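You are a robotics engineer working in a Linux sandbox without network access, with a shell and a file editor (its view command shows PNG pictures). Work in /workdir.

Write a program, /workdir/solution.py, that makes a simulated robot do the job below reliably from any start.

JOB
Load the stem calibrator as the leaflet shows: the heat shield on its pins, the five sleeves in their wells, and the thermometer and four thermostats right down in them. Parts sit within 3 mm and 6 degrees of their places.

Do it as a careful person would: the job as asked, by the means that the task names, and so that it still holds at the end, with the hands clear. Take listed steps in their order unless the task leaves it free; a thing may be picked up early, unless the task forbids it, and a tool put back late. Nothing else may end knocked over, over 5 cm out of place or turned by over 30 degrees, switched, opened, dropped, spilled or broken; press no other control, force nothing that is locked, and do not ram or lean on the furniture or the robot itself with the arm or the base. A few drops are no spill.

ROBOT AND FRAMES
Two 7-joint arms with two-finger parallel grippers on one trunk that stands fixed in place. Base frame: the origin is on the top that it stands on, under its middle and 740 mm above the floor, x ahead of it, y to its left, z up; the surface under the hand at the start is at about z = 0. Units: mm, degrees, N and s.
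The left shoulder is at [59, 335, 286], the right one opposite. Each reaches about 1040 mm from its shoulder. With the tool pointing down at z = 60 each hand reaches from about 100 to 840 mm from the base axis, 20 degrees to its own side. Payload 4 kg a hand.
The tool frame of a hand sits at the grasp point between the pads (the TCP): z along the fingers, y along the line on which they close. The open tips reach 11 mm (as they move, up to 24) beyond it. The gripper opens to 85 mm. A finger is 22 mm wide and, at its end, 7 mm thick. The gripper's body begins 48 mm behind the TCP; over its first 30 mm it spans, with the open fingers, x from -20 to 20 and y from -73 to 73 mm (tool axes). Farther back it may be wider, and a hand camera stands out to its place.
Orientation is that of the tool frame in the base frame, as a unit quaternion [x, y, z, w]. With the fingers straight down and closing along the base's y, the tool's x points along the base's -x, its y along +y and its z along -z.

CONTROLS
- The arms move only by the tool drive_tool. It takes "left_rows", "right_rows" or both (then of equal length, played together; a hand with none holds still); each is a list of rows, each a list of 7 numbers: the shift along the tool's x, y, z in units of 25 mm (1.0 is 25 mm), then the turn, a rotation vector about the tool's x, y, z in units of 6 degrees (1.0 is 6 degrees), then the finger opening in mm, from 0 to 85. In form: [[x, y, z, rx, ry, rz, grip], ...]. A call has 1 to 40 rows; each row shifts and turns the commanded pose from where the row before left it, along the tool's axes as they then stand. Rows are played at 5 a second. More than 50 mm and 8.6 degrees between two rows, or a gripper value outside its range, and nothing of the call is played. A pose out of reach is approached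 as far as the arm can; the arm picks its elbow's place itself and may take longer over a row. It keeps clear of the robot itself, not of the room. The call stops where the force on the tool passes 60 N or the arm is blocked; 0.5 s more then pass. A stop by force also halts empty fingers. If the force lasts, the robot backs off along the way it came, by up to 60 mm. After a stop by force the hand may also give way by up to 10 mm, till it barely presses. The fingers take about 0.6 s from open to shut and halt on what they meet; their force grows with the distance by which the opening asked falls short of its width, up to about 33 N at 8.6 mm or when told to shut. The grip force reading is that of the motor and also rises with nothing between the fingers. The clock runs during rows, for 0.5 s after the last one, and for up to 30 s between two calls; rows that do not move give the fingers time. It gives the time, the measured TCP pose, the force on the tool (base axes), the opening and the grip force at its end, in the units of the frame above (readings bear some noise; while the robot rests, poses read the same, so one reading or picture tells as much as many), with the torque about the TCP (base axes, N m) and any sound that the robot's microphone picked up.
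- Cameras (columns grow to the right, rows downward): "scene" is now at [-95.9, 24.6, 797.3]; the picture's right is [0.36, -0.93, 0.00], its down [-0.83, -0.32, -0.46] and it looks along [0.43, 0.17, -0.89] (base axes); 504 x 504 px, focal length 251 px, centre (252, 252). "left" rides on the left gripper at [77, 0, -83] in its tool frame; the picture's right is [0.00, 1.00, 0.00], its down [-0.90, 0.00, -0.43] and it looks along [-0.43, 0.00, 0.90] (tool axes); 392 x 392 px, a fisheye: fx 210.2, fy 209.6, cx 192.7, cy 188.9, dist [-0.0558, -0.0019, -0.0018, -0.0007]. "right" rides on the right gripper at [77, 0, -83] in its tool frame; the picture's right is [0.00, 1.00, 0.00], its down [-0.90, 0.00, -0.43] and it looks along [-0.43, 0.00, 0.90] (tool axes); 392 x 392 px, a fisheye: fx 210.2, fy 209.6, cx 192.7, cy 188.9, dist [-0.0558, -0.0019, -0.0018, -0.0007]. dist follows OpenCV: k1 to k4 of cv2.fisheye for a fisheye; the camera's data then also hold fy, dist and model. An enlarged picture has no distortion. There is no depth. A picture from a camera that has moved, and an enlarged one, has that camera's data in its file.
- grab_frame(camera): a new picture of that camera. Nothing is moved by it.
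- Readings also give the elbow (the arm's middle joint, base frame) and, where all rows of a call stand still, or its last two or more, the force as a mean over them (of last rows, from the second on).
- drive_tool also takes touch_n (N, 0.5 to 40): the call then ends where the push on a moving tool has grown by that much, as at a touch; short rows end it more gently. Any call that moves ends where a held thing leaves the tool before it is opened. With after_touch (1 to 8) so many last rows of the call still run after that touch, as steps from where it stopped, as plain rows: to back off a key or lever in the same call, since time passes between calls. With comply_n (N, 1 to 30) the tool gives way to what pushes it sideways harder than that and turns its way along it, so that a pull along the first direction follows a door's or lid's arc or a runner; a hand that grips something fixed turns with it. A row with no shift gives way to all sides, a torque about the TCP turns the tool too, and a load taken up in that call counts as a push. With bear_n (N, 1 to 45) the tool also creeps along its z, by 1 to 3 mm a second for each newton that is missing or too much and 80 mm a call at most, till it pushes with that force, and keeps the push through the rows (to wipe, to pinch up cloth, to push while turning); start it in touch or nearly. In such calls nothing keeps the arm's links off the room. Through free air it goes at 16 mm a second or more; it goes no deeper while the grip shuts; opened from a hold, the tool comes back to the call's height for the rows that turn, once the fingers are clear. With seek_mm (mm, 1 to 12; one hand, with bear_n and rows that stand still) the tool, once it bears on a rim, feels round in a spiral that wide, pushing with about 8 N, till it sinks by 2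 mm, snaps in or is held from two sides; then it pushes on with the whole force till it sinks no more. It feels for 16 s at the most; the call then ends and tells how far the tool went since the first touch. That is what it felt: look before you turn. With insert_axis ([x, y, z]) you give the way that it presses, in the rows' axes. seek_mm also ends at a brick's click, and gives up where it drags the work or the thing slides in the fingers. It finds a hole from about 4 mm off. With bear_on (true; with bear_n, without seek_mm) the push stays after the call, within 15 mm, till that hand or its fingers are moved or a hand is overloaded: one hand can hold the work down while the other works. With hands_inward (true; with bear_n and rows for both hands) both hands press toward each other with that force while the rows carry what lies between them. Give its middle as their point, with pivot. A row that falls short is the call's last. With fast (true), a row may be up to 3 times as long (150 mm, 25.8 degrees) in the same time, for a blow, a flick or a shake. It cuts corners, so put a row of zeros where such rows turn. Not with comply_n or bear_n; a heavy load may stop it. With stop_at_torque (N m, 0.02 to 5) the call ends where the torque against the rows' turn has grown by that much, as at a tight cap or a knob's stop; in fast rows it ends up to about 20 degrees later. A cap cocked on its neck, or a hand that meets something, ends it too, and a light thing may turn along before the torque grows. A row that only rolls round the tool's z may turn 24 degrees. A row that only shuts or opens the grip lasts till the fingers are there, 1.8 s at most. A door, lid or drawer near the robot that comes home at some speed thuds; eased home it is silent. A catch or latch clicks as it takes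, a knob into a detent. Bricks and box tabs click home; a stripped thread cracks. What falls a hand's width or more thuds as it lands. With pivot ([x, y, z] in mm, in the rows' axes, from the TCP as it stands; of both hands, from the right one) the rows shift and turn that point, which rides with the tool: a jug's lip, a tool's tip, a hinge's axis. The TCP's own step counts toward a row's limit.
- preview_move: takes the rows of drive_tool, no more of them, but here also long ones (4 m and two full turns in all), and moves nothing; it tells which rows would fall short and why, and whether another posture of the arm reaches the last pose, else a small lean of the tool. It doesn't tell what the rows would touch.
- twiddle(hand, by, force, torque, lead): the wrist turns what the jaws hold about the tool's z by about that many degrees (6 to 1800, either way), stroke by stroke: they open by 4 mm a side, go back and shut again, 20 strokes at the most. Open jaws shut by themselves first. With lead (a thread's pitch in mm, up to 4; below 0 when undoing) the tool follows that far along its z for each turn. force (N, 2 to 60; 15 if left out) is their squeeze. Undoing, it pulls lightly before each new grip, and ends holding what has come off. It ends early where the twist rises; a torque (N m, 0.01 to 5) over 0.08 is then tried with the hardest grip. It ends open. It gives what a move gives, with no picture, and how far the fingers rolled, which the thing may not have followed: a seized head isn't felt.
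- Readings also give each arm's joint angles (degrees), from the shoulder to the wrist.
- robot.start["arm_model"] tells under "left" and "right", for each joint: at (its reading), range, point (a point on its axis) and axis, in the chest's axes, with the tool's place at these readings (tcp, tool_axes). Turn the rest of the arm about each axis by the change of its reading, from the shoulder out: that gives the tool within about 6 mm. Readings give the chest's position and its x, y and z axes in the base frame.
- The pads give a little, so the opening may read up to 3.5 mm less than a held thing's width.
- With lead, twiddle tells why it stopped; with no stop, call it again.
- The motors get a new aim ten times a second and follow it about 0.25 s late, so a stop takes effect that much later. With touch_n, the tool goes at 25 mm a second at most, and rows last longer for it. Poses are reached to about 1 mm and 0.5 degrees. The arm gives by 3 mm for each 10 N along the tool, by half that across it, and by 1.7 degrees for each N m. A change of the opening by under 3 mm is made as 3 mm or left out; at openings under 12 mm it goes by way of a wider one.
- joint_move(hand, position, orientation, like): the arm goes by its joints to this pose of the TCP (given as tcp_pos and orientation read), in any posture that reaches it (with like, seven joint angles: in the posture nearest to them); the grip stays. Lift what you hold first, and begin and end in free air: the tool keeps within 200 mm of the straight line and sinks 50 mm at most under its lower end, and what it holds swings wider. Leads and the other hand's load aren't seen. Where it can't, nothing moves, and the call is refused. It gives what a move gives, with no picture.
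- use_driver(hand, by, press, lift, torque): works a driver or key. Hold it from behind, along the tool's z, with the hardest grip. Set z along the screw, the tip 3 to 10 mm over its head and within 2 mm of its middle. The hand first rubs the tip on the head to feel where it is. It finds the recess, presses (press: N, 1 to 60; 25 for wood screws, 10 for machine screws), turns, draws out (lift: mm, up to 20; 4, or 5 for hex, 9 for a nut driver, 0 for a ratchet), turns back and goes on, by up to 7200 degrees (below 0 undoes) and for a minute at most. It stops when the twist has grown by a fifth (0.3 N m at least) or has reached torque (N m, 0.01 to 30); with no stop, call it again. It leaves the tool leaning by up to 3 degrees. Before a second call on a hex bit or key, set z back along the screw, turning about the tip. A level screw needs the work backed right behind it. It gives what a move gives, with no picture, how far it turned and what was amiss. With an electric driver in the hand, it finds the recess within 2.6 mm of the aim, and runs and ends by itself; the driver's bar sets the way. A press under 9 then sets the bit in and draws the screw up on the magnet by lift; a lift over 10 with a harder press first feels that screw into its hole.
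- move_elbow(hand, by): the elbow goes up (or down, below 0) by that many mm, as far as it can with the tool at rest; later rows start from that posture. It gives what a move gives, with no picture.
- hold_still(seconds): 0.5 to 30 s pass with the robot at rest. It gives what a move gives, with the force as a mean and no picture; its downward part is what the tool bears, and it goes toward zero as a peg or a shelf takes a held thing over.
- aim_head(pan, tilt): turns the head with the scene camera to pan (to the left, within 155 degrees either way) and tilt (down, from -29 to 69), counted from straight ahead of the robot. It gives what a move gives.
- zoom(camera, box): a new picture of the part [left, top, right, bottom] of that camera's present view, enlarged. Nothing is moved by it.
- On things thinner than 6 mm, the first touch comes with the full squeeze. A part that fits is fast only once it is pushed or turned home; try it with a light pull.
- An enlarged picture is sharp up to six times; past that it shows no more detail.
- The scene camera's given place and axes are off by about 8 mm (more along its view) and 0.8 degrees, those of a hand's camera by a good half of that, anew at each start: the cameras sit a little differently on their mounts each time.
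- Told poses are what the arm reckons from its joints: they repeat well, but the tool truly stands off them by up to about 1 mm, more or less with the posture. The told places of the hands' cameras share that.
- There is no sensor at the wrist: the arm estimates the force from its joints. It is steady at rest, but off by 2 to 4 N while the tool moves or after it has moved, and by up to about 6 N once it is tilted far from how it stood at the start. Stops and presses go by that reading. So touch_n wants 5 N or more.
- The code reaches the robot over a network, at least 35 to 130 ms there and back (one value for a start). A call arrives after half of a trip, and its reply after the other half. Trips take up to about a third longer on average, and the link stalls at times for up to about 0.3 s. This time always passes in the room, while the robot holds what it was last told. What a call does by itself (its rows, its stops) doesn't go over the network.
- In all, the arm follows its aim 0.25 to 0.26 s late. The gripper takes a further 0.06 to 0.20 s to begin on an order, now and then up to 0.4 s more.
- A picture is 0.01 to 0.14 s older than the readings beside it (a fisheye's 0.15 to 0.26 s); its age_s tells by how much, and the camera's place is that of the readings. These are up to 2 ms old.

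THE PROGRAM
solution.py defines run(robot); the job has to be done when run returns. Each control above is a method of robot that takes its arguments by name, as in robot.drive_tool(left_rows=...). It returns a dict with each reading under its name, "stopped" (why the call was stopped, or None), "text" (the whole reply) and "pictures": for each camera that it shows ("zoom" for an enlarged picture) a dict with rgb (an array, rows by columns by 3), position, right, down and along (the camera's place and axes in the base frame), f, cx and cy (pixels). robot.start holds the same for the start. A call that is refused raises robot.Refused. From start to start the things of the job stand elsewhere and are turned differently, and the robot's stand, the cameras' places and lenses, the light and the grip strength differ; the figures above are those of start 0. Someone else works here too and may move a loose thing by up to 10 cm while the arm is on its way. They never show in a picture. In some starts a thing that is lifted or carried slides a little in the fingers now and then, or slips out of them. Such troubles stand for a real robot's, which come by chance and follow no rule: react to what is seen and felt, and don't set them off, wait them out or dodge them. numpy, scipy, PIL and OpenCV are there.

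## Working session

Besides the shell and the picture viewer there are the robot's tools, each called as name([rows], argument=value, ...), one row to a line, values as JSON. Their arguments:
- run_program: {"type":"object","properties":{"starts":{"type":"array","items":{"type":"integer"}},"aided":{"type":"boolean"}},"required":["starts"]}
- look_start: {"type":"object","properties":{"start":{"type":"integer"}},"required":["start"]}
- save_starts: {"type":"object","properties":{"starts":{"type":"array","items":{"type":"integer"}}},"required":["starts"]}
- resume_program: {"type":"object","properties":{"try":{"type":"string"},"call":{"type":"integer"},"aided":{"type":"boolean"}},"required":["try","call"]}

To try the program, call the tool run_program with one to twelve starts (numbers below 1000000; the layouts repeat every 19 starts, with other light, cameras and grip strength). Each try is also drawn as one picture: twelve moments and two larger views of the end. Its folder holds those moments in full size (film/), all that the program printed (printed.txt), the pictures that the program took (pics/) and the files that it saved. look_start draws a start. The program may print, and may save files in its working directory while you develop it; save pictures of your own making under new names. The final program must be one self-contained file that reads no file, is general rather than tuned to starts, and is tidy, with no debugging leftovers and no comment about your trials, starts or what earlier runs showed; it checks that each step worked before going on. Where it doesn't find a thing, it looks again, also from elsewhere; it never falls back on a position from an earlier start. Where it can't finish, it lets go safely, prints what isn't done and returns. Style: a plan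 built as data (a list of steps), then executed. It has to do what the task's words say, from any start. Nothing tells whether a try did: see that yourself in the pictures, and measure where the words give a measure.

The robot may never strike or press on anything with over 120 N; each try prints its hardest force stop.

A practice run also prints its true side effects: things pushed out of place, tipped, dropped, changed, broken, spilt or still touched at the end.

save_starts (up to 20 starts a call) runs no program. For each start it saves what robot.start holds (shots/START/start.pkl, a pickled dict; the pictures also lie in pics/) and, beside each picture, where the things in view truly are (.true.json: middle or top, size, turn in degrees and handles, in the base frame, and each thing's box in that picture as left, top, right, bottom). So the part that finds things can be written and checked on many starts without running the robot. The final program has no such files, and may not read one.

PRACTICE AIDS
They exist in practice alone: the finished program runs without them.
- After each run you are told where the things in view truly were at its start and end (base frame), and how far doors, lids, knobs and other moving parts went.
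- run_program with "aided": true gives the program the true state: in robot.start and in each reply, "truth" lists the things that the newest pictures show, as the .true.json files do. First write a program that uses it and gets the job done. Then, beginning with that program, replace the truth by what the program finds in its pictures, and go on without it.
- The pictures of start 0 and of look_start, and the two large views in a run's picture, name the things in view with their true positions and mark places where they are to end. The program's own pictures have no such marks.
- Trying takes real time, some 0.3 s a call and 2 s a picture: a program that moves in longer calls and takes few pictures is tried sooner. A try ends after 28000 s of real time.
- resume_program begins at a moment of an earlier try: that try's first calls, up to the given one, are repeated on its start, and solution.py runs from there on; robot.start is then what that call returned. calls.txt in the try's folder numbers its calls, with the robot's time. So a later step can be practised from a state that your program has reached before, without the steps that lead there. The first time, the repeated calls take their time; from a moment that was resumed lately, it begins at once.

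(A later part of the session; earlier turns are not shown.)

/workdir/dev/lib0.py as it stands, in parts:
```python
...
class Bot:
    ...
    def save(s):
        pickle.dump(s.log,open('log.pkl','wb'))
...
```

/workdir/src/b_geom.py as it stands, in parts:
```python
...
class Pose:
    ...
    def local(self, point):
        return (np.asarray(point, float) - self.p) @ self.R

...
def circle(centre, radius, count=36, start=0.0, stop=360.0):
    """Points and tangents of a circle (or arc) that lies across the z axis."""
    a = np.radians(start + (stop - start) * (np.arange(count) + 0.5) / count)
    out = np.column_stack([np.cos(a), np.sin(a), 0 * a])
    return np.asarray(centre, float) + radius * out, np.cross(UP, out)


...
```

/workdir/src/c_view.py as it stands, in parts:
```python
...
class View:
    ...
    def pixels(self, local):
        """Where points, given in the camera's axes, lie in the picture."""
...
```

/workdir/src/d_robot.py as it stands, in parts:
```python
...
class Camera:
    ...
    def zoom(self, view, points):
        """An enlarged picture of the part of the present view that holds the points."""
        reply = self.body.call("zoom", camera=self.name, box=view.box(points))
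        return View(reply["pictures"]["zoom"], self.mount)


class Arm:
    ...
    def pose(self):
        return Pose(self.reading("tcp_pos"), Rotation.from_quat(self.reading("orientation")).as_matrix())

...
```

run_program(starts=[10,11,12,13,14,15,16,17,18], aided=true)

```text
start 10: the program ran to its end; ended at 7 s after 9 calls; force stops 0; side effects: none; picture: runs/011_start10/film.png
truly, at the start (base frame, mm): heat shield middle [173.0, 174.0, 14.0], turned -138.0 degrees; green well sleeve middle [462.0, 279.0, 41.0], turned -135.0 degrees; white well sleeve middle [541.0, 359.0, 41.0], turned -135.0 degrees; red well sleeve middle [501.0, 319.0, 41.0], turned -135.0 degrees; black well sleeve middle [487.0, 373.0, 41.0], turned -135.0 degrees; purple well sleeve middle [448.0, 333.0, 41.0], turned -135.0 degrees; reference thermometer middle [66.0, -117.0, 53.0], turned -135.0 degrees; orange stem thermostat middle [105.0, -77.0, 57.0], turned -135.0 degrees; yellow stem thermostat middle [52.0, -63.0, 57.0], turned -135.0 degrees; blue stem thermostat middle [91.0, -23.0, 57.0], turned -135.0 degrees; green stem thermostat middle [145.0, -37.0, 57.0], turned -135.0 degrees; calibrator leaflet middle [527.0, -58.0, 133.0], turned -146.0 degrees
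truly, at the end (base frame, mm): heat shield middle [173.0, 174.0, 14.0], turned -138.0 degrees; green well sleeve middle [462.0, 279.0, 41.0], turned -135.0 degrees; white well sleeve middle [541.0, 359.0, 41.0], turned -135.0 degrees; red well sleeve middle [501.0, 319.0, 41.0], turned -135.0 degrees; black well sleeve middle [487.0, 373.0, 41.0], turned -135.0 degrees; purple well sleeve middle [448.0, 333.0, 41.0], turned -135.0 degrees; reference thermometer middle [66.0, -117.0, 53.0], turned -135.0 degrees; orange stem thermostat middle [105.0, -77.0, 57.0], turned -135.0 degrees; yellow stem thermostat middle [52.0, -63.0, 57.0], turned -135.0 degrees; blue stem thermostat middle [91.0, -23.0, 57.0], turned -135.0 degrees; green stem thermostat middle [145.0, -37.0, 57.0], turned -135.0 degrees
6.0 [-5.6, 4.1, 30.6, 89.3, -2.0, 87.1, -143.7] [24.7, -10.7, 13.7, 98.6, 2.5, 91.8, 168.9]

start 11: the program ran to its end; ended at 7 s after 9 calls; force stops 0; side effects: none; picture: runs/011_start11/film.png
truly, at the start (base frame, mm): heat shield middle [199.0, 219.0, 12.0], turned -144.0 degrees; green well sleeve middle [426.0, 244.0, 41.0], turned -135.0 degrees; white well sleeve middle [506.0, 323.0, 41.0], turned -135.0 degrees; red well sleeve middle [466.0, 284.0, 41.0], turned -135.0 degrees; black well sleeve middle [452.0, 337.0, 41.0], turned -135.0 degrees; purple well sleeve middle [412.0, 298.0, 41.0], turned -135.0 degrees; reference thermometer middle [30.0, -152.0, 53.0], turned -135.0 degrees; orange stem thermostat middle [70.0, -112.0, 57.0], turned -135.0 degrees; yellow stem thermostat middle [16.0, -98.0, 57.0], turned -135.0 degrees; blue stem thermostat middle [56.0, -59.0, 57.0], turned -135.0 degrees; green stem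 thermostat middle [110.0, -73.0, 57.0], turned -135.0 degrees; calibrator leaflet middle [465.0, 16.0, 133.0], turned -134.0 degrees
truly, at the end (base frame, mm): heat shield middle [199.0, 219.0, 12.0], turned -144.0 degrees; green well sleeve middle [426.0, 244.0, 41.0], turned -135.0 degrees; white well sleeve middle [506.0, 323.0, 41.0], turned -135.0 degrees; red well sleeve middle [466.0, 284.0, 41.0], turned -135.0 degrees; black well sleeve middle [452.0, 337.0, 41.0], turned -135.0 degrees; purple well sleeve middle [412.0, 298.0, 41.0], turned -135.0 degrees; reference thermometer middle [30.0, -152.0, 53.0], turned -135.0 degrees; orange stem thermostat middle [70.0, -112.0, 57.0], turned -135.0 degrees; yellow stem thermostat middle [16.0, -98.0, 57.0], turned -135.0 degrees; blue stem thermostat middle [56.0, -59.0, 57.0], turned -135.0 degrees; green stem thermostat middle [110.0, -73.0, 57.0], turned -135.0 degrees
6.7 [4.9, 4.4, 42.5, 89.5, -3.0, 87.2, -142.3] [28.3, -11.0, 16.5, 98.8, 3.2, 91.7, 168.0]

start 12: the program ran to its end; ended at 6 s after 9 calls; force stops 0; side effects: none; picture: runs/011_start12/film.png
truly, at the start (base frame, mm): heat shield middle [204.0, 213.0, 12.0], turned -150.0 degrees; green well sleeve middle [426.0, 244.0, 41.0], turned -135.0 degrees; white well sleeve middle [506.0, 323.0, 41.0], turned -135.0 degrees; red well sleeve middle [466.0, 284.0, 41.0], turned -135.0 degrees; black well sleeve middle [452.0, 337.0, 41.0], turned -135.0 degrees; purple well sleeve middle [412.0, 298.0, 41.0], turned -135.0 degrees; reference thermometer middle [30.0, -152.0, 53.0], turned -135.0 degrees; orange stem thermostat middle [70.0, -112.0, 57.0], turned -135.0 degrees; yellow stem thermostat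 middle [16.0, -98.0, 57.0], turned -135.0 degrees; blue stem thermostat middle [56.0, -59.0, 57.0], turned -135.0 degrees; green stem thermostat middle [110.0, -73.0, 57.0], turned -135.0 degrees; calibrator leaflet middle [459.0, -78.0, 133.0], turned -130.0 degrees
truly, at the end (base frame, mm): heat shield middle [204.0, 213.0, 12.0], turned -150.0 degrees; green well sleeve middle [426.0, 244.0, 41.0], turned -135.0 degrees; white well sleeve middle [506.0, 323.0, 41.0], turned -135.0 degrees; red well sleeve middle [466.0, 284.0, 41.0], turned -135.0 degrees; black well sleeve middle [452.0, 337.0, 41.0], turned -135.0 degrees; purple well sleeve middle [412.0, 298.0, 41.0], turned -135.0 degrees; reference thermometer middle [30.0, -152.0, 53.0], turned -135.0 degrees; orange stem thermostat middle [70.0, -112.0, 57.0], turned -135.0 degrees; yellow stem thermostat middle [16.0, -98.0, 57.0], turned -135.0 degrees; blue stem thermostat middle [56.0, -59.0, 57.0], turned -135.0 degrees; green stem thermostat middle [110.0, -73.0, 57.0], turned -135.0 degrees; calibrator leaflet middle [459.0, -78.0, 133.0], turned -130.0 degrees
5.8 [0.2, 4.4, 37.2, 89.2, -2.6, 87.4, -143.1] [23.1, -10.6, 12.7, 98.6, 2.3, 91.6, 169.4]

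start 13: the program ran to its end; ended at 7 s after 9 calls; force stops 0; side effects: none; picture: runs/011_start13/film.png
truly, at the start (base frame, mm): heat shield middle [147.0, 152.0, 14.0], turned -127.0 degrees; green well sleeve middle [426.0, 244.0, 41.0], turned -135.0 degrees; white well sleeve middle [506.0, 323.0, 41.0], turned -135.0 degrees; red well sleeve middle [466.0, 284.0, 41.0], turned -135.0 degrees; black well sleeve middle [452.0, 337.0, 41.0], turned -135.0 degrees; purple well sleeve middle [412.0, 298.0, 41.0], turned -135.0 degrees; reference thermometer middle [30.0, -152.0, 53.0], turned -135.0 degrees; orange stem thermostat middle [70.0, -112.0, 57.0], turned -135.0 degrees; yellow stem thermostat middle [16.0, -98.0, 57.0], turned -135.0 degrees; blue stem thermostat middle [56.0, -59.0, 57.0], turned -135.0 degrees; green stem thermostat middle [110.0, -73.0, 57.0], turned -135.0 degrees; calibrator leaflet middle [491.0, 25.0, 133.0], turned -125.0 degrees
truly, at the end (base frame, mm): heat shield middle [147.0, 152.0, 14.0], turned -127.0 degrees; green well sleeve middle [426.0, 244.0, 41.0], turned -135.0 degrees; white well sleeve middle [506.0, 323.0, 41.0], turned -135.0 degrees; red well sleeve middle [466.0, 284.0, 41.0], turned -135.0 degrees; black well sleeve middle [452.0, 337.0, 41.0], turned -135.0 degrees; purple well sleeve middle [412.0, 298.0, 41.0], turned -135.0 degrees; reference thermometer middle [30.0, -152.0, 53.0], turned -135.0 degrees; orange stem thermostat middle [70.0, -112.0, 57.0], turned -135.0 degrees; yellow stem thermostat middle [16.0, -98.0, 57.0], turned -135.0 degrees; blue stem thermostat middle [56.0, -59.0, 57.0], turned -135.0 degrees; green stem thermostat middle [110.0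, -73.0, 57.0], turned -135.0 degrees
6.6 [91.0, -45.7, 63.3, 89.9, 42.6, 108.9, 159.7] [28.5, -10.9, 16.7, 98.8, 3.1, 91.7, 168.0]

start 14: the program ran to its end; ended at 7 s after 9 calls; force stops 0; side effects: none; picture: runs/011_start14/film.png
truly, at the start (base frame, mm): heat shield middle [202.0, 218.0, 12.0], turned -157.0 degrees; green well sleeve middle [426.0, 244.0, 41.0], turned -135.0 degrees; white well sleeve middle [506.0, 323.0, 41.0], turned -135.0 degrees; red well sleeve middle [466.0, 284.0, 41.0], turned -135.0 degrees; black well sleeve middle [452.0, 337.0, 41.0], turned -135.0 degrees; purple well sleeve middle [412.0, 298.0, 41.0], turned -135.0 degrees; reference thermometer middle [30.0, -152.0, 53.0], turned -135.0 degrees; orange stem thermostat middle [70.0, -112.0, 57.0], turned -135.0 degrees; yellow stem thermostat middle [16.0, -98.0, 57.0], turned -135.0 degrees; blue stem thermostat middle [56.0, -59.0, 57.0], turned -135.0 degrees; green stem thermostat middle [110.0, -73.0, 57.0], turned -135.0 degrees; calibrator leaflet middle [429.0, -81.0, 133.0], turned -123.0 degrees
truly, at the end (base frame, mm): heat shield middle [202.0, 218.0, 12.0], turned -157.0 degrees; green well sleeve middle [426.0, 244.0, 41.0], turned -135.0 degrees; white well sleeve middle [506.0, 323.0, 41.0], turned -135.0 degrees; red well sleeve middle [466.0, 284.0, 41.0], turned -135.0 degrees; black well sleeve middle [452.0, 337.0, 41.0], turned -135.0 degrees; purple well sleeve middle [412.0, 298.0, 41.0], turned -135.0 degrees; reference thermometer middle [30.0, -152.0, 53.0], turned -135.0 degrees; orange stem thermostat middle [70.0, -112.0, 57.0], turned -135.0 degrees; yellow stem thermostat middle [16.0, -98.0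, 57.0], turned -135.0 degrees; blue stem thermostat middle [56.0, -59.0, 57.0], turned -135.0 degrees; green stem thermostat middle [110.0, -73.0, 57.0], turned -135.0 degrees; calibrator leaflet middle [429.0, -81.0, 133.0], turned -123.0 degrees
6.8 [89.2, -43.5, 65.4, 89.9, 40.8, 106.7, 162.3] [28.1, -11.0, 16.4, 98.8, 2.9, 91.6, 168.0]

start 15: the program ran to its end; ended at 7 s after 9 calls; force stops 0; side effects: none; picture: runs/011_start15/film.png
truly, at the start (base frame, mm): heat shield middle [186.0, 164.0, 14.0], turned -130.0 degrees; green well sleeve middle [426.0, 244.0, 41.0], turned -135.0 degrees; white well sleeve middle [506.0, 323.0, 41.0], turned -135.0 degrees; red well sleeve middle [466.0, 284.0, 41.0], turned -135.0 degrees; black well sleeve middle [452.0, 337.0, 41.0], turned -135.0 degrees; purple well sleeve middle [412.0, 298.0, 41.0], turned -135.0 degrees; reference thermometer middle [30.0, -152.0, 53.0], turned -135.0 degrees; orange stem thermostat middle [70.0, -112.0, 57.0], turned -135.0 degrees; yellow stem thermostat middle [16.0, -98.0, 57.0], turned -135.0 degrees; blue stem thermostat middle [56.0, -59.0, 57.0], turned -135.0 degrees; green stem thermostat middle [110.0, -73.0, 57.0], turned -135.0 degrees; calibrator leaflet middle [510.0, -71.0, 133.0], turned -137.0 degrees
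truly, at the end (base frame, mm): heat shield middle [186.0, 164.0, 14.0], turned -130.0 degrees; green well sleeve middle [426.0, 244.0, 41.0], turned -135.0 degrees; white well sleeve middle [506.0, 323.0, 41.0], turned -135.0 degrees; red well sleeve middle [466.0, 284.0, 41.0], turned -135.0 degrees; black well sleeve middle [452.0, 337.0, 41.0], turned -135.0 degrees; purple well sleeve middle [412.0, 298.0, 41.0], turned -135.0 degrees; reference thermometer middle [30.0, -152.0, 53.0], turned -135.0 degrees; orange stem thermostat middle [70.0, -112.0, 57.0], turned -135.0 degrees; yellow stem thermostat middle [16.0, -98.0, 57.0], turned -135.0 degrees; blue stem thermostat middle [56.0, -59.0, 57.0], turned -135.0 degrees; green stem thermostat middle [110.0, -73.0, 57.0], turned -135.0 degrees; calibrator leaflet middle [510.0, -71.0, 133.0], turned -137.0 degrees
6.3 [-1.1, 4.3, 35.7, 89.3, -2.4, 87.3, -143.1] [14.8, -10.2, 6.2, 98.4, 1.1, 91.7, 171.4]

start 16: the program ran to its end; ended at 7 s after 9 calls; force stops 0; side effects: none; picture: runs/011_start16/film.png
truly, at the start (base frame, mm): heat shield middle [203.0, 211.0, 12.0], turned -149.0 degrees; green well sleeve middle [426.0, 244.0, 41.0], turned -135.0 degrees; white well sleeve middle [506.0, 323.0, 41.0], turned -135.0 degrees; red well sleeve middle [466.0, 284.0, 41.0], turned -135.0 degrees; black well sleeve middle [452.0, 337.0, 41.0], turned -135.0 degrees; purple well sleeve middle [412.0, 298.0, 41.0], turned -135.0 degrees; reference thermometer middle [30.0, -152.0, 53.0], turned -135.0 degrees; orange stem thermostat middle [70.0, -112.0, 57.0], turned -135.0 degrees; yellow stem thermostat middle [16.0, -98.0, 57.0], turned -135.0 degrees; blue stem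 thermostat middle [56.0, -59.0, 57.0], turned -135.0 degrees; green stem thermostat middle [110.0, -73.0, 57.0], turned -135.0 degrees; calibrator leaflet middle [466.0, -93.0, 133.0], turned -126.0 degrees
truly, at the end (base frame, mm): heat shield middle [203.0, 211.0, 12.0], turned -149.0 degrees; green well sleeve middle [426.0, 244.0, 41.0], turned -135.0 degrees; white well sleeve middle [506.0, 323.0, 41.0], turned -135.0 degrees; red well sleeve middle [466.0, 284.0, 41.0], turned -135.0 degrees; black well sleeve middle [452.0, 337.0, 41.0], turned -135.0 degrees; purple well sleeve middle [412.0, 298.0, 41.0], turned -135.0 degrees; reference thermometer middle [30.0, -152.0, 53.0], turned -135.0 degrees; orange stem thermostat middle [70.0, -112.0, 57.0], turned -135.0 degrees; yellow stem thermostat middle [16.0, -98.0, 57.0], turned -135.0 degrees; blue stem thermostat middle [56.0, -59.0, 57.0], turned -135.0 degrees; green stem thermostat middle [110.0, -73.0, 57.0], turned -135.0 degrees; calibrator leaflet middle [466.0, -93.0, 133.0], turned -126.0 degrees
6.8 [28.4, 7.1, 71.3, 90.0, -6.7, 87.8, -136.9] [25.9, -11.0, 14.4, 98.8, 2.8, 91.7, 168.3]

start 17: the program ran to its end; ended at 7 s after 9 calls; force stops 0; side effects: none; picture: runs/011_start17/film.png
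truly, at the start (base frame, mm): heat shield middle [232.0, 222.0, 14.0], turned -142.0 degrees; green well sleeve middle [426.0, 244.0, 41.0], turned -135.0 degrees; white well sleeve middle [506.0, 323.0, 41.0], turned -135.0 degrees; red well sleeve middle [466.0, 284.0, 41.0], turned -135.0 degrees; black well sleeve middle [452.0, 337.0, 41.0], turned -135.0 degrees; purple well sleeve middle [412.0, 298.0, 41.0], turned -135.0 degrees; reference thermometer middle [30.0, -152.0, 53.0], turned -135.0 degrees; orange stem thermostat middle [70.0, -112.0, 57.0], turned -135.0 degrees; yellow stem thermostat middle [16.0, -98.0, 57.0], turned -135.0 degrees; blue stem thermostat middle [56.0, -59.0, 57.0], turned -135.0 degrees; green stem thermostat middle [110.0, -73.0, 57.0], turned -135.0 degrees; calibrator leaflet middle [531.0, 3.0, 133.0], turned -128.0 degrees
truly, at the end (base frame, mm): heat shield middle [232.0, 222.0, 14.0], turned -142.0 degrees; green well sleeve middle [426.0, 244.0, 41.0], turned -135.0 degrees; white well sleeve middle [506.0, 323.0, 41.0], turned -135.0 degrees; red well sleeve middle [466.0, 284.0, 41.0], turned -135.0 degrees; black well sleeve middle [452.0, 337.0, 41.0], turned -135.0 degrees; purple well sleeve middle [412.0, 298.0, 41.0], turned -135.0 degrees; reference thermometer middle [30.0, -152.0, 53.0], turned -135.0 degrees; orange stem thermostat middle [70.0, -112.0, 57.0], turned -135.0 degrees; yellow stem thermostat middle [16.0, -98.0, 57.0], turned -135.0 degrees; blue stem thermostat middle [56.0, -59.0, 57.0], turned -135.0 degrees; green stem thermostat middle [110.0, -73.0, 57.0], turned -135.0 degrees
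6.4 [90.6, -45.3, 63.6, 89.9, 42.1, 108.4, 160.1] [23.1, -10.6, 12.5, 98.6, 2.3, 91.8, 169.3]

start 18: the program ran to its end; ended at 7 s after 9 calls; force stops 0; side effects: none; picture: runs/011_start18/film.png
truly, at the start (base frame, mm): heat shield middle [159.0, 197.0, 10.0], turned -154.0 degrees; green well sleeve middle [426.0, 244.0, 41.0], turned -135.0 degrees; white well sleeve middle [506.0, 323.0, 41.0], turned -135.0 degrees; red well sleeve middle [466.0, 284.0, 41.0], turned -135.0 degrees; black well sleeve middle [452.0, 337.0, 41.0], turned -135.0 degrees; purple well sleeve middle [412.0, 298.0, 41.0], turned -135.0 degrees; reference thermometer middle [30.0, -152.0, 53.0], turned -135.0 degrees; orange stem thermostat middle [70.0, -112.0, 57.0], turned -135.0 degrees; yellow stem thermostat middle [16.0, -98.0, 57.0], turned -135.0 degrees; blue stem thermostat middle [56.0, -59.0, 57.0], turned -135.0 degrees; green stem thermostat middle [110.0, -73.0, 57.0], turned -135.0 degrees; calibrator leaflet middle [511.0, -30.0, 133.0], turned -119.0 degrees
truly, at the end (base frame, mm): heat shield middle [159.0, 197.0, 10.0], turned -154.0 degrees; green well sleeve middle [426.0, 244.0, 41.0], turned -135.0 degrees; white well sleeve middle [506.0, 323.0, 41.0], turned -135.0 degrees; red well sleeve middle [466.0, 284.0, 41.0], turned -135.0 degrees; black well sleeve middle [452.0, 337.0, 41.0], turned -135.0 degrees; purple well sleeve middle [412.0, 298.0, 41.0], turned -135.0 degrees; reference thermometer middle [30.0, -152.0, 53.0], turned -135.0 degrees; orange stem thermostat middle [70.0, -112.0, 57.0], turned -135.0 degrees; yellow stem thermostat middle [16.0, -98.0, 57.0], turned -135.0 degrees; blue stem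 thermostat middle [56.0, -59.0, 57.0], turned -135.0 degrees; green stem thermostat middle [110.0, -73.0, 57.0], turned -135.0 degrees
6.8 [-1.8, 4.2, 34.9, 89.4, -2.4, 87.2, -143.3] [26.8, -10.8, 15.3, 98.6, 2.8, 91.8, 168.3]
```

```bash
cd /workdir && python -c "
import pickle
for i in range(19):
    s=pickle.load(open(f'shots/{i}/start.pkl','rb'))
    print(i,s['left_tcp_pos'],s['left_joint angles'],s['right_tcp_pos'],s['right_joint angles'][-1])
print([j['range'] for j in s['arm_model']['left']['joints']] if 'joints' in s['arm_model']['left'] else s['arm_model']['left'])
"; grep -h "^left go\|^right go" runs/008_start1/printed.txt runs/009_start1/printed.txt| cut -c1-200 | awk 'NR%4==0' | head -30; ls runs/010_start0/pics
python - <<'EOF'
from PIL import Image
import glob
fs=[glob.glob(f'/workdir/runs/01[01]_start{i}/pics/*zoom.png') for i in (5,6,7,8,9,10,12,15,16,17)]
M=Image.new('RGB',(400*4,400*3))
for j,f in enumerate(fs): M.paste(Image.open(sorted(f)[1]).resize((400,400),Image.LANCZOS),((j%4)*400,(j//4)*400))
M.save('/workdir/tmp/a.png')
EOF
```

```text
0 [486.1, 552.8, 296.5] [-7.6, 25.9, 32.3, 78.1, -13.7, 80.0, -140.4] [375.9, -9.1, 338.4] 134.6
1 [488.8, 409.8, 339.7] [12.3, 18.2, 32.8, 80.9, -9.9, 83.7, -159.6] [376.1, 4.3, 287.2] 132.8
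2 [401.6, 480.8, 368.2] [12.6, 9.4, 44.4, 87.3, -6.5, 86.1, -148.1] [375.4, -22.3, 371.1] 135.9
3 [389.5, 438.3, 368.5] [12.4, 4.4, 34.0, 91.3, -2.5, 85.1, -158.2] [376.2, -6.0, 282.6] 134.1
4 [423.3, 463.6, 281.8] [23.3, 17.0, 57.2, 98.6, -14.9, 72.6, -142.8] [375.6, -20.4, 351.8] 135.7
5 [466.2, 451.0, 298.4] [24.8, 23.3, 60.9, 89.9, -20.6, 79.0, -141.8] [374.4, -34.0, 372.4] 136.6
6 [521.4, 469.2, 279.3] [13.1, 30.0, 49.8, 80.8, -22.8, 79.6, -143.1] [374.0, -40.6, 304.5] 135.6
7 [471.9, 413.0, 290.9] [10.7, 17.2, 30.1, 91.0, -8.9, 74.1, -159.3] [376.1, -7.2, 371.5] 134.2
8 [457.6, 429.5, 382.0] [32.0, 20.3, 68.5, 79.4, -19.0, 92.7, -145.7] [375.0, -22.9, 280.0] 134.3
9 [437.8, 442.5, 324.6] [6.1, 12.2, 28.9, 90.6, -6.0, 78.7, -156.7] [376.0, 11.6, 364.2] 133.6
10 [422.0, 464.3, 349.7] [0.9, 10.3, 26.4, 88.0, -4.5, 82.7, -154.2] [376.0, -11.4, 300.9] 134.2
11 [474.7, 404.7, 348.7] [15.8, 16.2, 36.2, 82.2, -9.5, 84.6, -159.8] [375.3, 28.2, 317.2] 131.5
12 [422.4, 498.0, 292.3] [1.9, 14.8, 34.8, 94.3, -8.7, 73.7, -145.6] [374.4, -37.8, 346.9] 137.1
13 [353.7, 293.7, 382.6] [107.0, -27.1, 65.9, 96.5, 24.7, 94.8, 138.5] [376.4, -8.3, 323.1] 135.1
14 [398.0, 370.6, 322.8] [108.0, -35.9, 76.0, 100.3, 34.7, 89.7, 144.6] [375.9, 17.8, 301.1] 132.5
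15 [449.5, 438.1, 317.9] [7.6, 13.8, 30.1, 90.1, -7.1, 77.8, -156.8] [373.8, -42.5, 343.5] 135.1
16 [444.7, 366.6, 289.4] [42.9, 18.6, 64.7, 97.7, -17.1, 74.8, -154.7] [376.4, -2.8, 297.9] 133.4
17 [417.0, 349.0, 315.5] [115.5, -37.9, 78.7, 98.8, 37.1, 89.8, 140.2] [374.1, -38.1, 355.6] 137.1
18 [403.6, 449.2, 288.9] [5.7, 9.3, 29.6, 100.8, -4.8, 71.1, -154.9] [375.7, 21.1, 284.6] 131.5
{'at': [5.71, 9.32, 29.55, 100.81, -4.83, 71.12, -154.92], 'range': [[-175.0, 175.0], [-126.0, 126.0], [-175.0, 175.0], [2.0, 145.0], [-175.0, 175.0], [-117.0, 117.0], [-175.0, 175.0]], 'point': [[60.0, 330.0, -128.3], [60.5, 335.3, 0.0], [95.1, 338.3, 207.6], [131.5, 329.1, 414.7], [312.7, 406.9, 346.8], [403.5, 449.2, 312.5], [403.6, 449.1, 145.0]], 'axis': [[0.0, 0.0, -1.0], [0.0994, 0.995, 0.0], [0.1612, -0.0161, 0.9868], [-0.3978, 0.914, 0.0799], [0.8569, 0.4013, -0.3236], [-0.424, 0.9057, 0.0003], [-0.0001, 0.0003, -1.0]], 'slides': [False, False, False, False, False, False, False], 'tcp': [403.6, 449.2, 3.0], 'tool_axes': [[-1.0, -0.0001, 0.0001], [-0.0001, 1.0, 0.0003], [-0.0001, 0.0003, -1.0]]}
left go [466. 284.  90.] err [ 0.2  0.3 -0.2] [ 0.04 -0.11  0.03] None [8.0, 30.7, 2.3, 111.4, -1.8, 37.9, -49.6] elbow [273.9, 305.0, 646.9] F [0.0, 2.4, 0.4] w 45.2 0.0 t 15.0
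left go [310 150 430] err [-0.1 -0.7 -0.8] [ 0.04 -0.11  0.03] None [23.4, -0.3, -12.2, 84.5, 0.0, 95.8, -80.6] elbow [59.0, 335.9, 706.9] F [-0.7, 2.3, -1.8] w 25.8 36.9 t 22.9
left go [466. 284.  90.] err [ 0.2  0.1 -1.4] [ 0.04 -0.11  0.03] None [7.8, 30.9, 2.0, 111.4, -1.5, 37.7, -49.9] elbow [275.1, 305.8, 647.1] F [-0.2, 2.0, -0.3] w 45.2 0.0 t 31.9
left go [110. -73. 112.] err [ 0.5  0.2 -1.7] [ 0.04 -0.11  0.03] None [71.2, 29.5, -16.0, 110.1, 11.8, 42.0, -139.1] elbow [132.0, 137.0, 653.0] F [-0.3, 1.0, 0.8] w 47.9 0.2 t 41.9
left go [330 250 220] err [-0.1  0.5 -1.1] [ 0.19 -0.17  0.03] None [21.2, 2.8, 5.1, 121.7, -0.1, 55.5, -61.1] elbow [81.0, 327.0, 706.0] F [-0.4, 1.8, -2.0] w 32.0 37.0 t 50.0
left go [330 250 220] err [-0.3  0.3 -1.3] [ 0.19 -0.17  0.03] None [18.4, 2.9, 2.1, 121.6, 0.0, 55.4, -61.3] elbow [81.9, 328.1, 706.0] F [-0.8, 1.5, -0.5] w 32.0 37.4 t 56.9
left go [110. -73. 112.] err [-0.2 -0.2 -1.7] [ 0.04 -0.11  0.03] None [70.5, 29.7, -17.2, 110.1, 12.7, 42.1, -140.1] elbow [134.1, 137.0, 651.9] F [-0.3, 1.1, 0.1] w 32.0 36.2 t 65.6
left go [  30. -152.  200.] err [-0.7 -1.  -3.1] [ 0.04 -0.11  0.03] None [80.7, 31.1, -20.2, 87.9, 11.6, 63.2, -148.5] elbow [100.0, 118.2, 646.9] F [-0.5, 1.8, -0.3] w 48.3 0.0 t 72.4
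left go [200  60 220] err [ 0.4 -0.5 -1.8] [ 0.04 -0.11  0.03] None [49.0, 6.7, -14.8, 117.7, 2.2, 55.8, -110.1] elbow [95.0, 298.0, 703.8] F [-1.7, 1.7, -2.5] w 31.6 37.1 t 83.4
left go [330 250 430] err [-0.9 -0.5 -1.1] [ 0.19 -0.17  0.03] None [20.4, -4.5, 3.4, 88.5, 0.4, 95.9, -62.0] elbow [30.9, 345.9, 705.0] F [0.2, 1.1, -2.1] w 31.6 36.5 t 90.3
left go [  30. -152.  195.] err [ 0.1 -0.1 -2.6] [ 0.04 -0.11  0.03] None [80.3, 31.3, -20.6, 88.5, 12.0, 62.4, -148.8] elbow [101.9, 117.1, 647.1] F [-0.7, 1.5, -1.1] w 31.6 36.4 t 97.2
left go [400 480 330] err [-0.3  0.2 -0.3] [-0.11 -0.23  0.  ] None [6.3, 9.1, 36.3, 93.9, -5.6, 78.7, -149.3] elbow [129.9, 329.1, 701.2] F [-0.5, 0.6, -0.9] w 85.3 0.1 t 1.5
right go [276.4 106.6 202. ] err [-0.64  0.16 -0.1 ] [ 0.19 -0.17  0.03] None [75.0, 29.6, 17.7, 88.0, -9.5, 63.7, -10.2] elbow [120.1, -128.8, 651.1] F [-0.9, 1.7, 1.1] w 85.3 0.0 t 9.6
right go [219.9 106.6 172. ] err [ 0.43  0.36 -0.3 ] [ 0.09 -0.21  0.18] None [81.8, 29.1, 17.8, 95.2, -10.0, 57.1, -15.5] elbow [94.9, -126.0, 651.9] F [1.2, 0.8, 1.6] w 85.3 0.1 t 20.7
right go [191.6 -40.4 122. ] err [-0.19  0.24  0.2 ] [0.11 0.04 0.13] None [80.0, 18.5, 18.5, 126.0, -9.9, 36.7, -9.4] elbow [89.0, -197.9, 683.9] F [-0.3, 0.5, 0.7] w 85.3 0.1 t 27.4
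right go [185.3 176.3 128. ] err [0.02 0.45 0.  ] [0.16 0.2  0.03] None [84.9, 38.8, 15.1, 86.3, -11.5, 56.3, -19.6] elbow [89.1, -67.0, 613.1] F [0.1, 1.0, 0.7] w 85.3 0.1 t 33.8
right go [ 60 190  45] err [ 0.2 -0.3  0. ] [0.22 0.35 0.39] None [97.7, 45.8, 13.4, 90.8, -14.2, 44.9, -30.8] elbow [25.1, -28.9, 577.8] F [0.5, 1.0, -0.2] w 25.8 0.0 t 41.8
right go [ 60 190  45] err [ 0.7 -0.4 -0.4] [-0.06 -0.15 -0.23] None [98.1, 45.9, 13.5, 90.6, -13.4, 45.1, -32.2] elbow [23.0, -29.0, 577.0] F [1.5, 1.8, 0.8] w 50.0 0.0 t 51.3
right go [ 60 190  45] err [-0.4 -0.2  0.1] [-0.24  0.27 -0.08] None [97.3, 46.0, 12.5, 90.2, -13.0, 45.5, -32.4] elbow [26.9, -28.2, 577.1] F [0.5, 1.9, -1.1] w 70.0 0.1 t 61.8
right go [120 220 120] err [-2.1 -0.4 -5.4] [-0.2   0.16  0.29] None [90.6, 43.3, 12.3, 79.5, -10.1, 58.4, -29.0] elbow [62.1, -39.9, 591.1] F [-0.9, 3.2, -0.3] w 85.3 0.1 t 73.5
000_left.json
000_left.png
000_right.json
000_right.png
000_scene.json
000_scene.png
005_scene.json
005_scene.png
006_zoom.json
006_zoom.png
007_zoom.json
007_zoom.png
008_zoom.json
008_zoom.png
009_zoom.json
009_zoom.png
010_zoom.json
010_zoom.png
```

View /workdir/tmp/a.png

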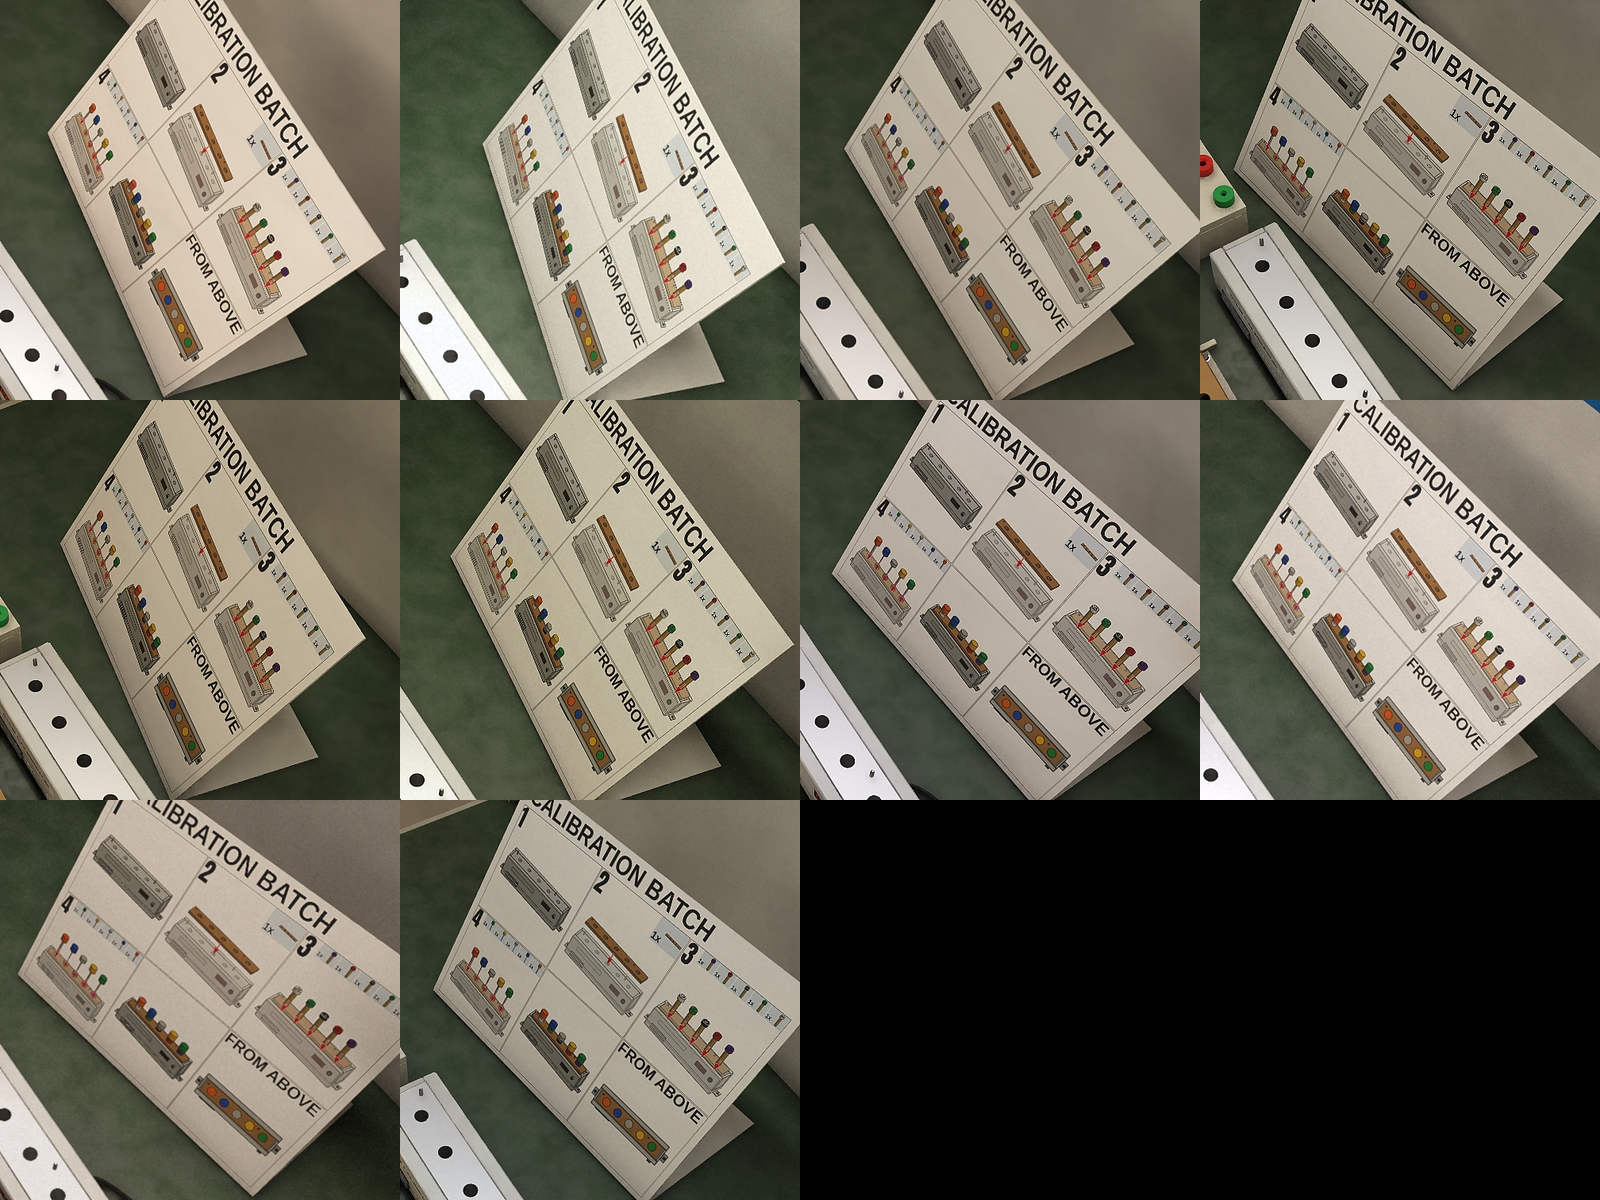

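```bash
cd /workdir && cat > dev/off.py <<'EOF'
import glob, json, time, os, sys, pickle
for f in sorted(glob.glob('/workdir/src/*.py')): exec(open(f).read())
np.set_printoptions(suppress=True,precision=2,linewidth=200)
def load(png):
    d=json.load(open(png[:-4]+'.json')); d={k:(np.array(v) if isinstance(v,list) else v) for k,v in d.items()}
    d['rgb']=cv2.imread(png)[...,::-1].copy(); return d
def zooms(i): return sorted(glob.glob(f'/workdir/runs/01[01]_start{i}/pics/*zoom.png'))
def truth(i): return {t['name']:t for t in json.load(open(f'/workdir/shots/{i%19}/pics/000_scene.true.json'))['things']}
def draw(v,curves,k=2,col=(0,255,255)):
    im=cv2.resize(v.rgb.astype(np.uint8),None,fx=k,fy=k,interpolation=cv2.INTER_CUBIC)
    for P in curves:
        for u in v.pixels(v.pose.local(P)): cv2.circle(im,tuple(int(a) for a in ((np.clip(u,-99,999)+.5)*k-.5)*16),12,col,-1,cv2.LINE_AA,4)
    return im
def mont(ims,n,out='/workdir/tmp/a.png'):
    h=max(i.shape[0] for i in ims); w=max(i.shape[1] for i in ims); M=np.zeros((h*((len(ims)+n-1)//n),w*n,3),np.uint8)
    for j,i in enumerate(ims): M[j//n*h:j//n*h+i.shape[0],j%n*w:j%n*w+i.shape[1]]=i if i.ndim==3 else i[...,None]
    cv2.imwrite(out,M[...,::-1])
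EOF
cat runs/010_start0/pics/006_zoom.json; echo; cat runs/010_start0/pics/000_left.json; python - <<'EOF'
exec(open('/workdir/dev/off.py').read())
ims=[]
for i in (0,5,8,13): 
    z=zooms(i); ims+=[load(z[j])['rgb'] for j in (0,2,3)]
mont(ims[:9],3)
EOF
```

```text
{"position": [-93.0, 18.0, 797.9], "right": [0.259, -0.9659, 0.0], "down": [-0.8525, -0.2286, -0.47], "along": [0.454, 0.1217, -0.8827], "f": 489.7, "cx": 232.5, "cy": 187.5, "age_s": 0.023}
{"position": [410.0, 553.1, 379.9], "right": [-0.0018, 1.0, -0.0008], "down": [0.9031, 0.002, 0.4294], "along": [0.4294, 0.0001, -0.9031], "f": 210.2, "cx": 192.7, "cy": 188.9, "fy": 209.6, "dist": [-0.0558, -0.0019, -0.0018, -0.0007], "model": "fisheye", "age_s": 0.19}
```

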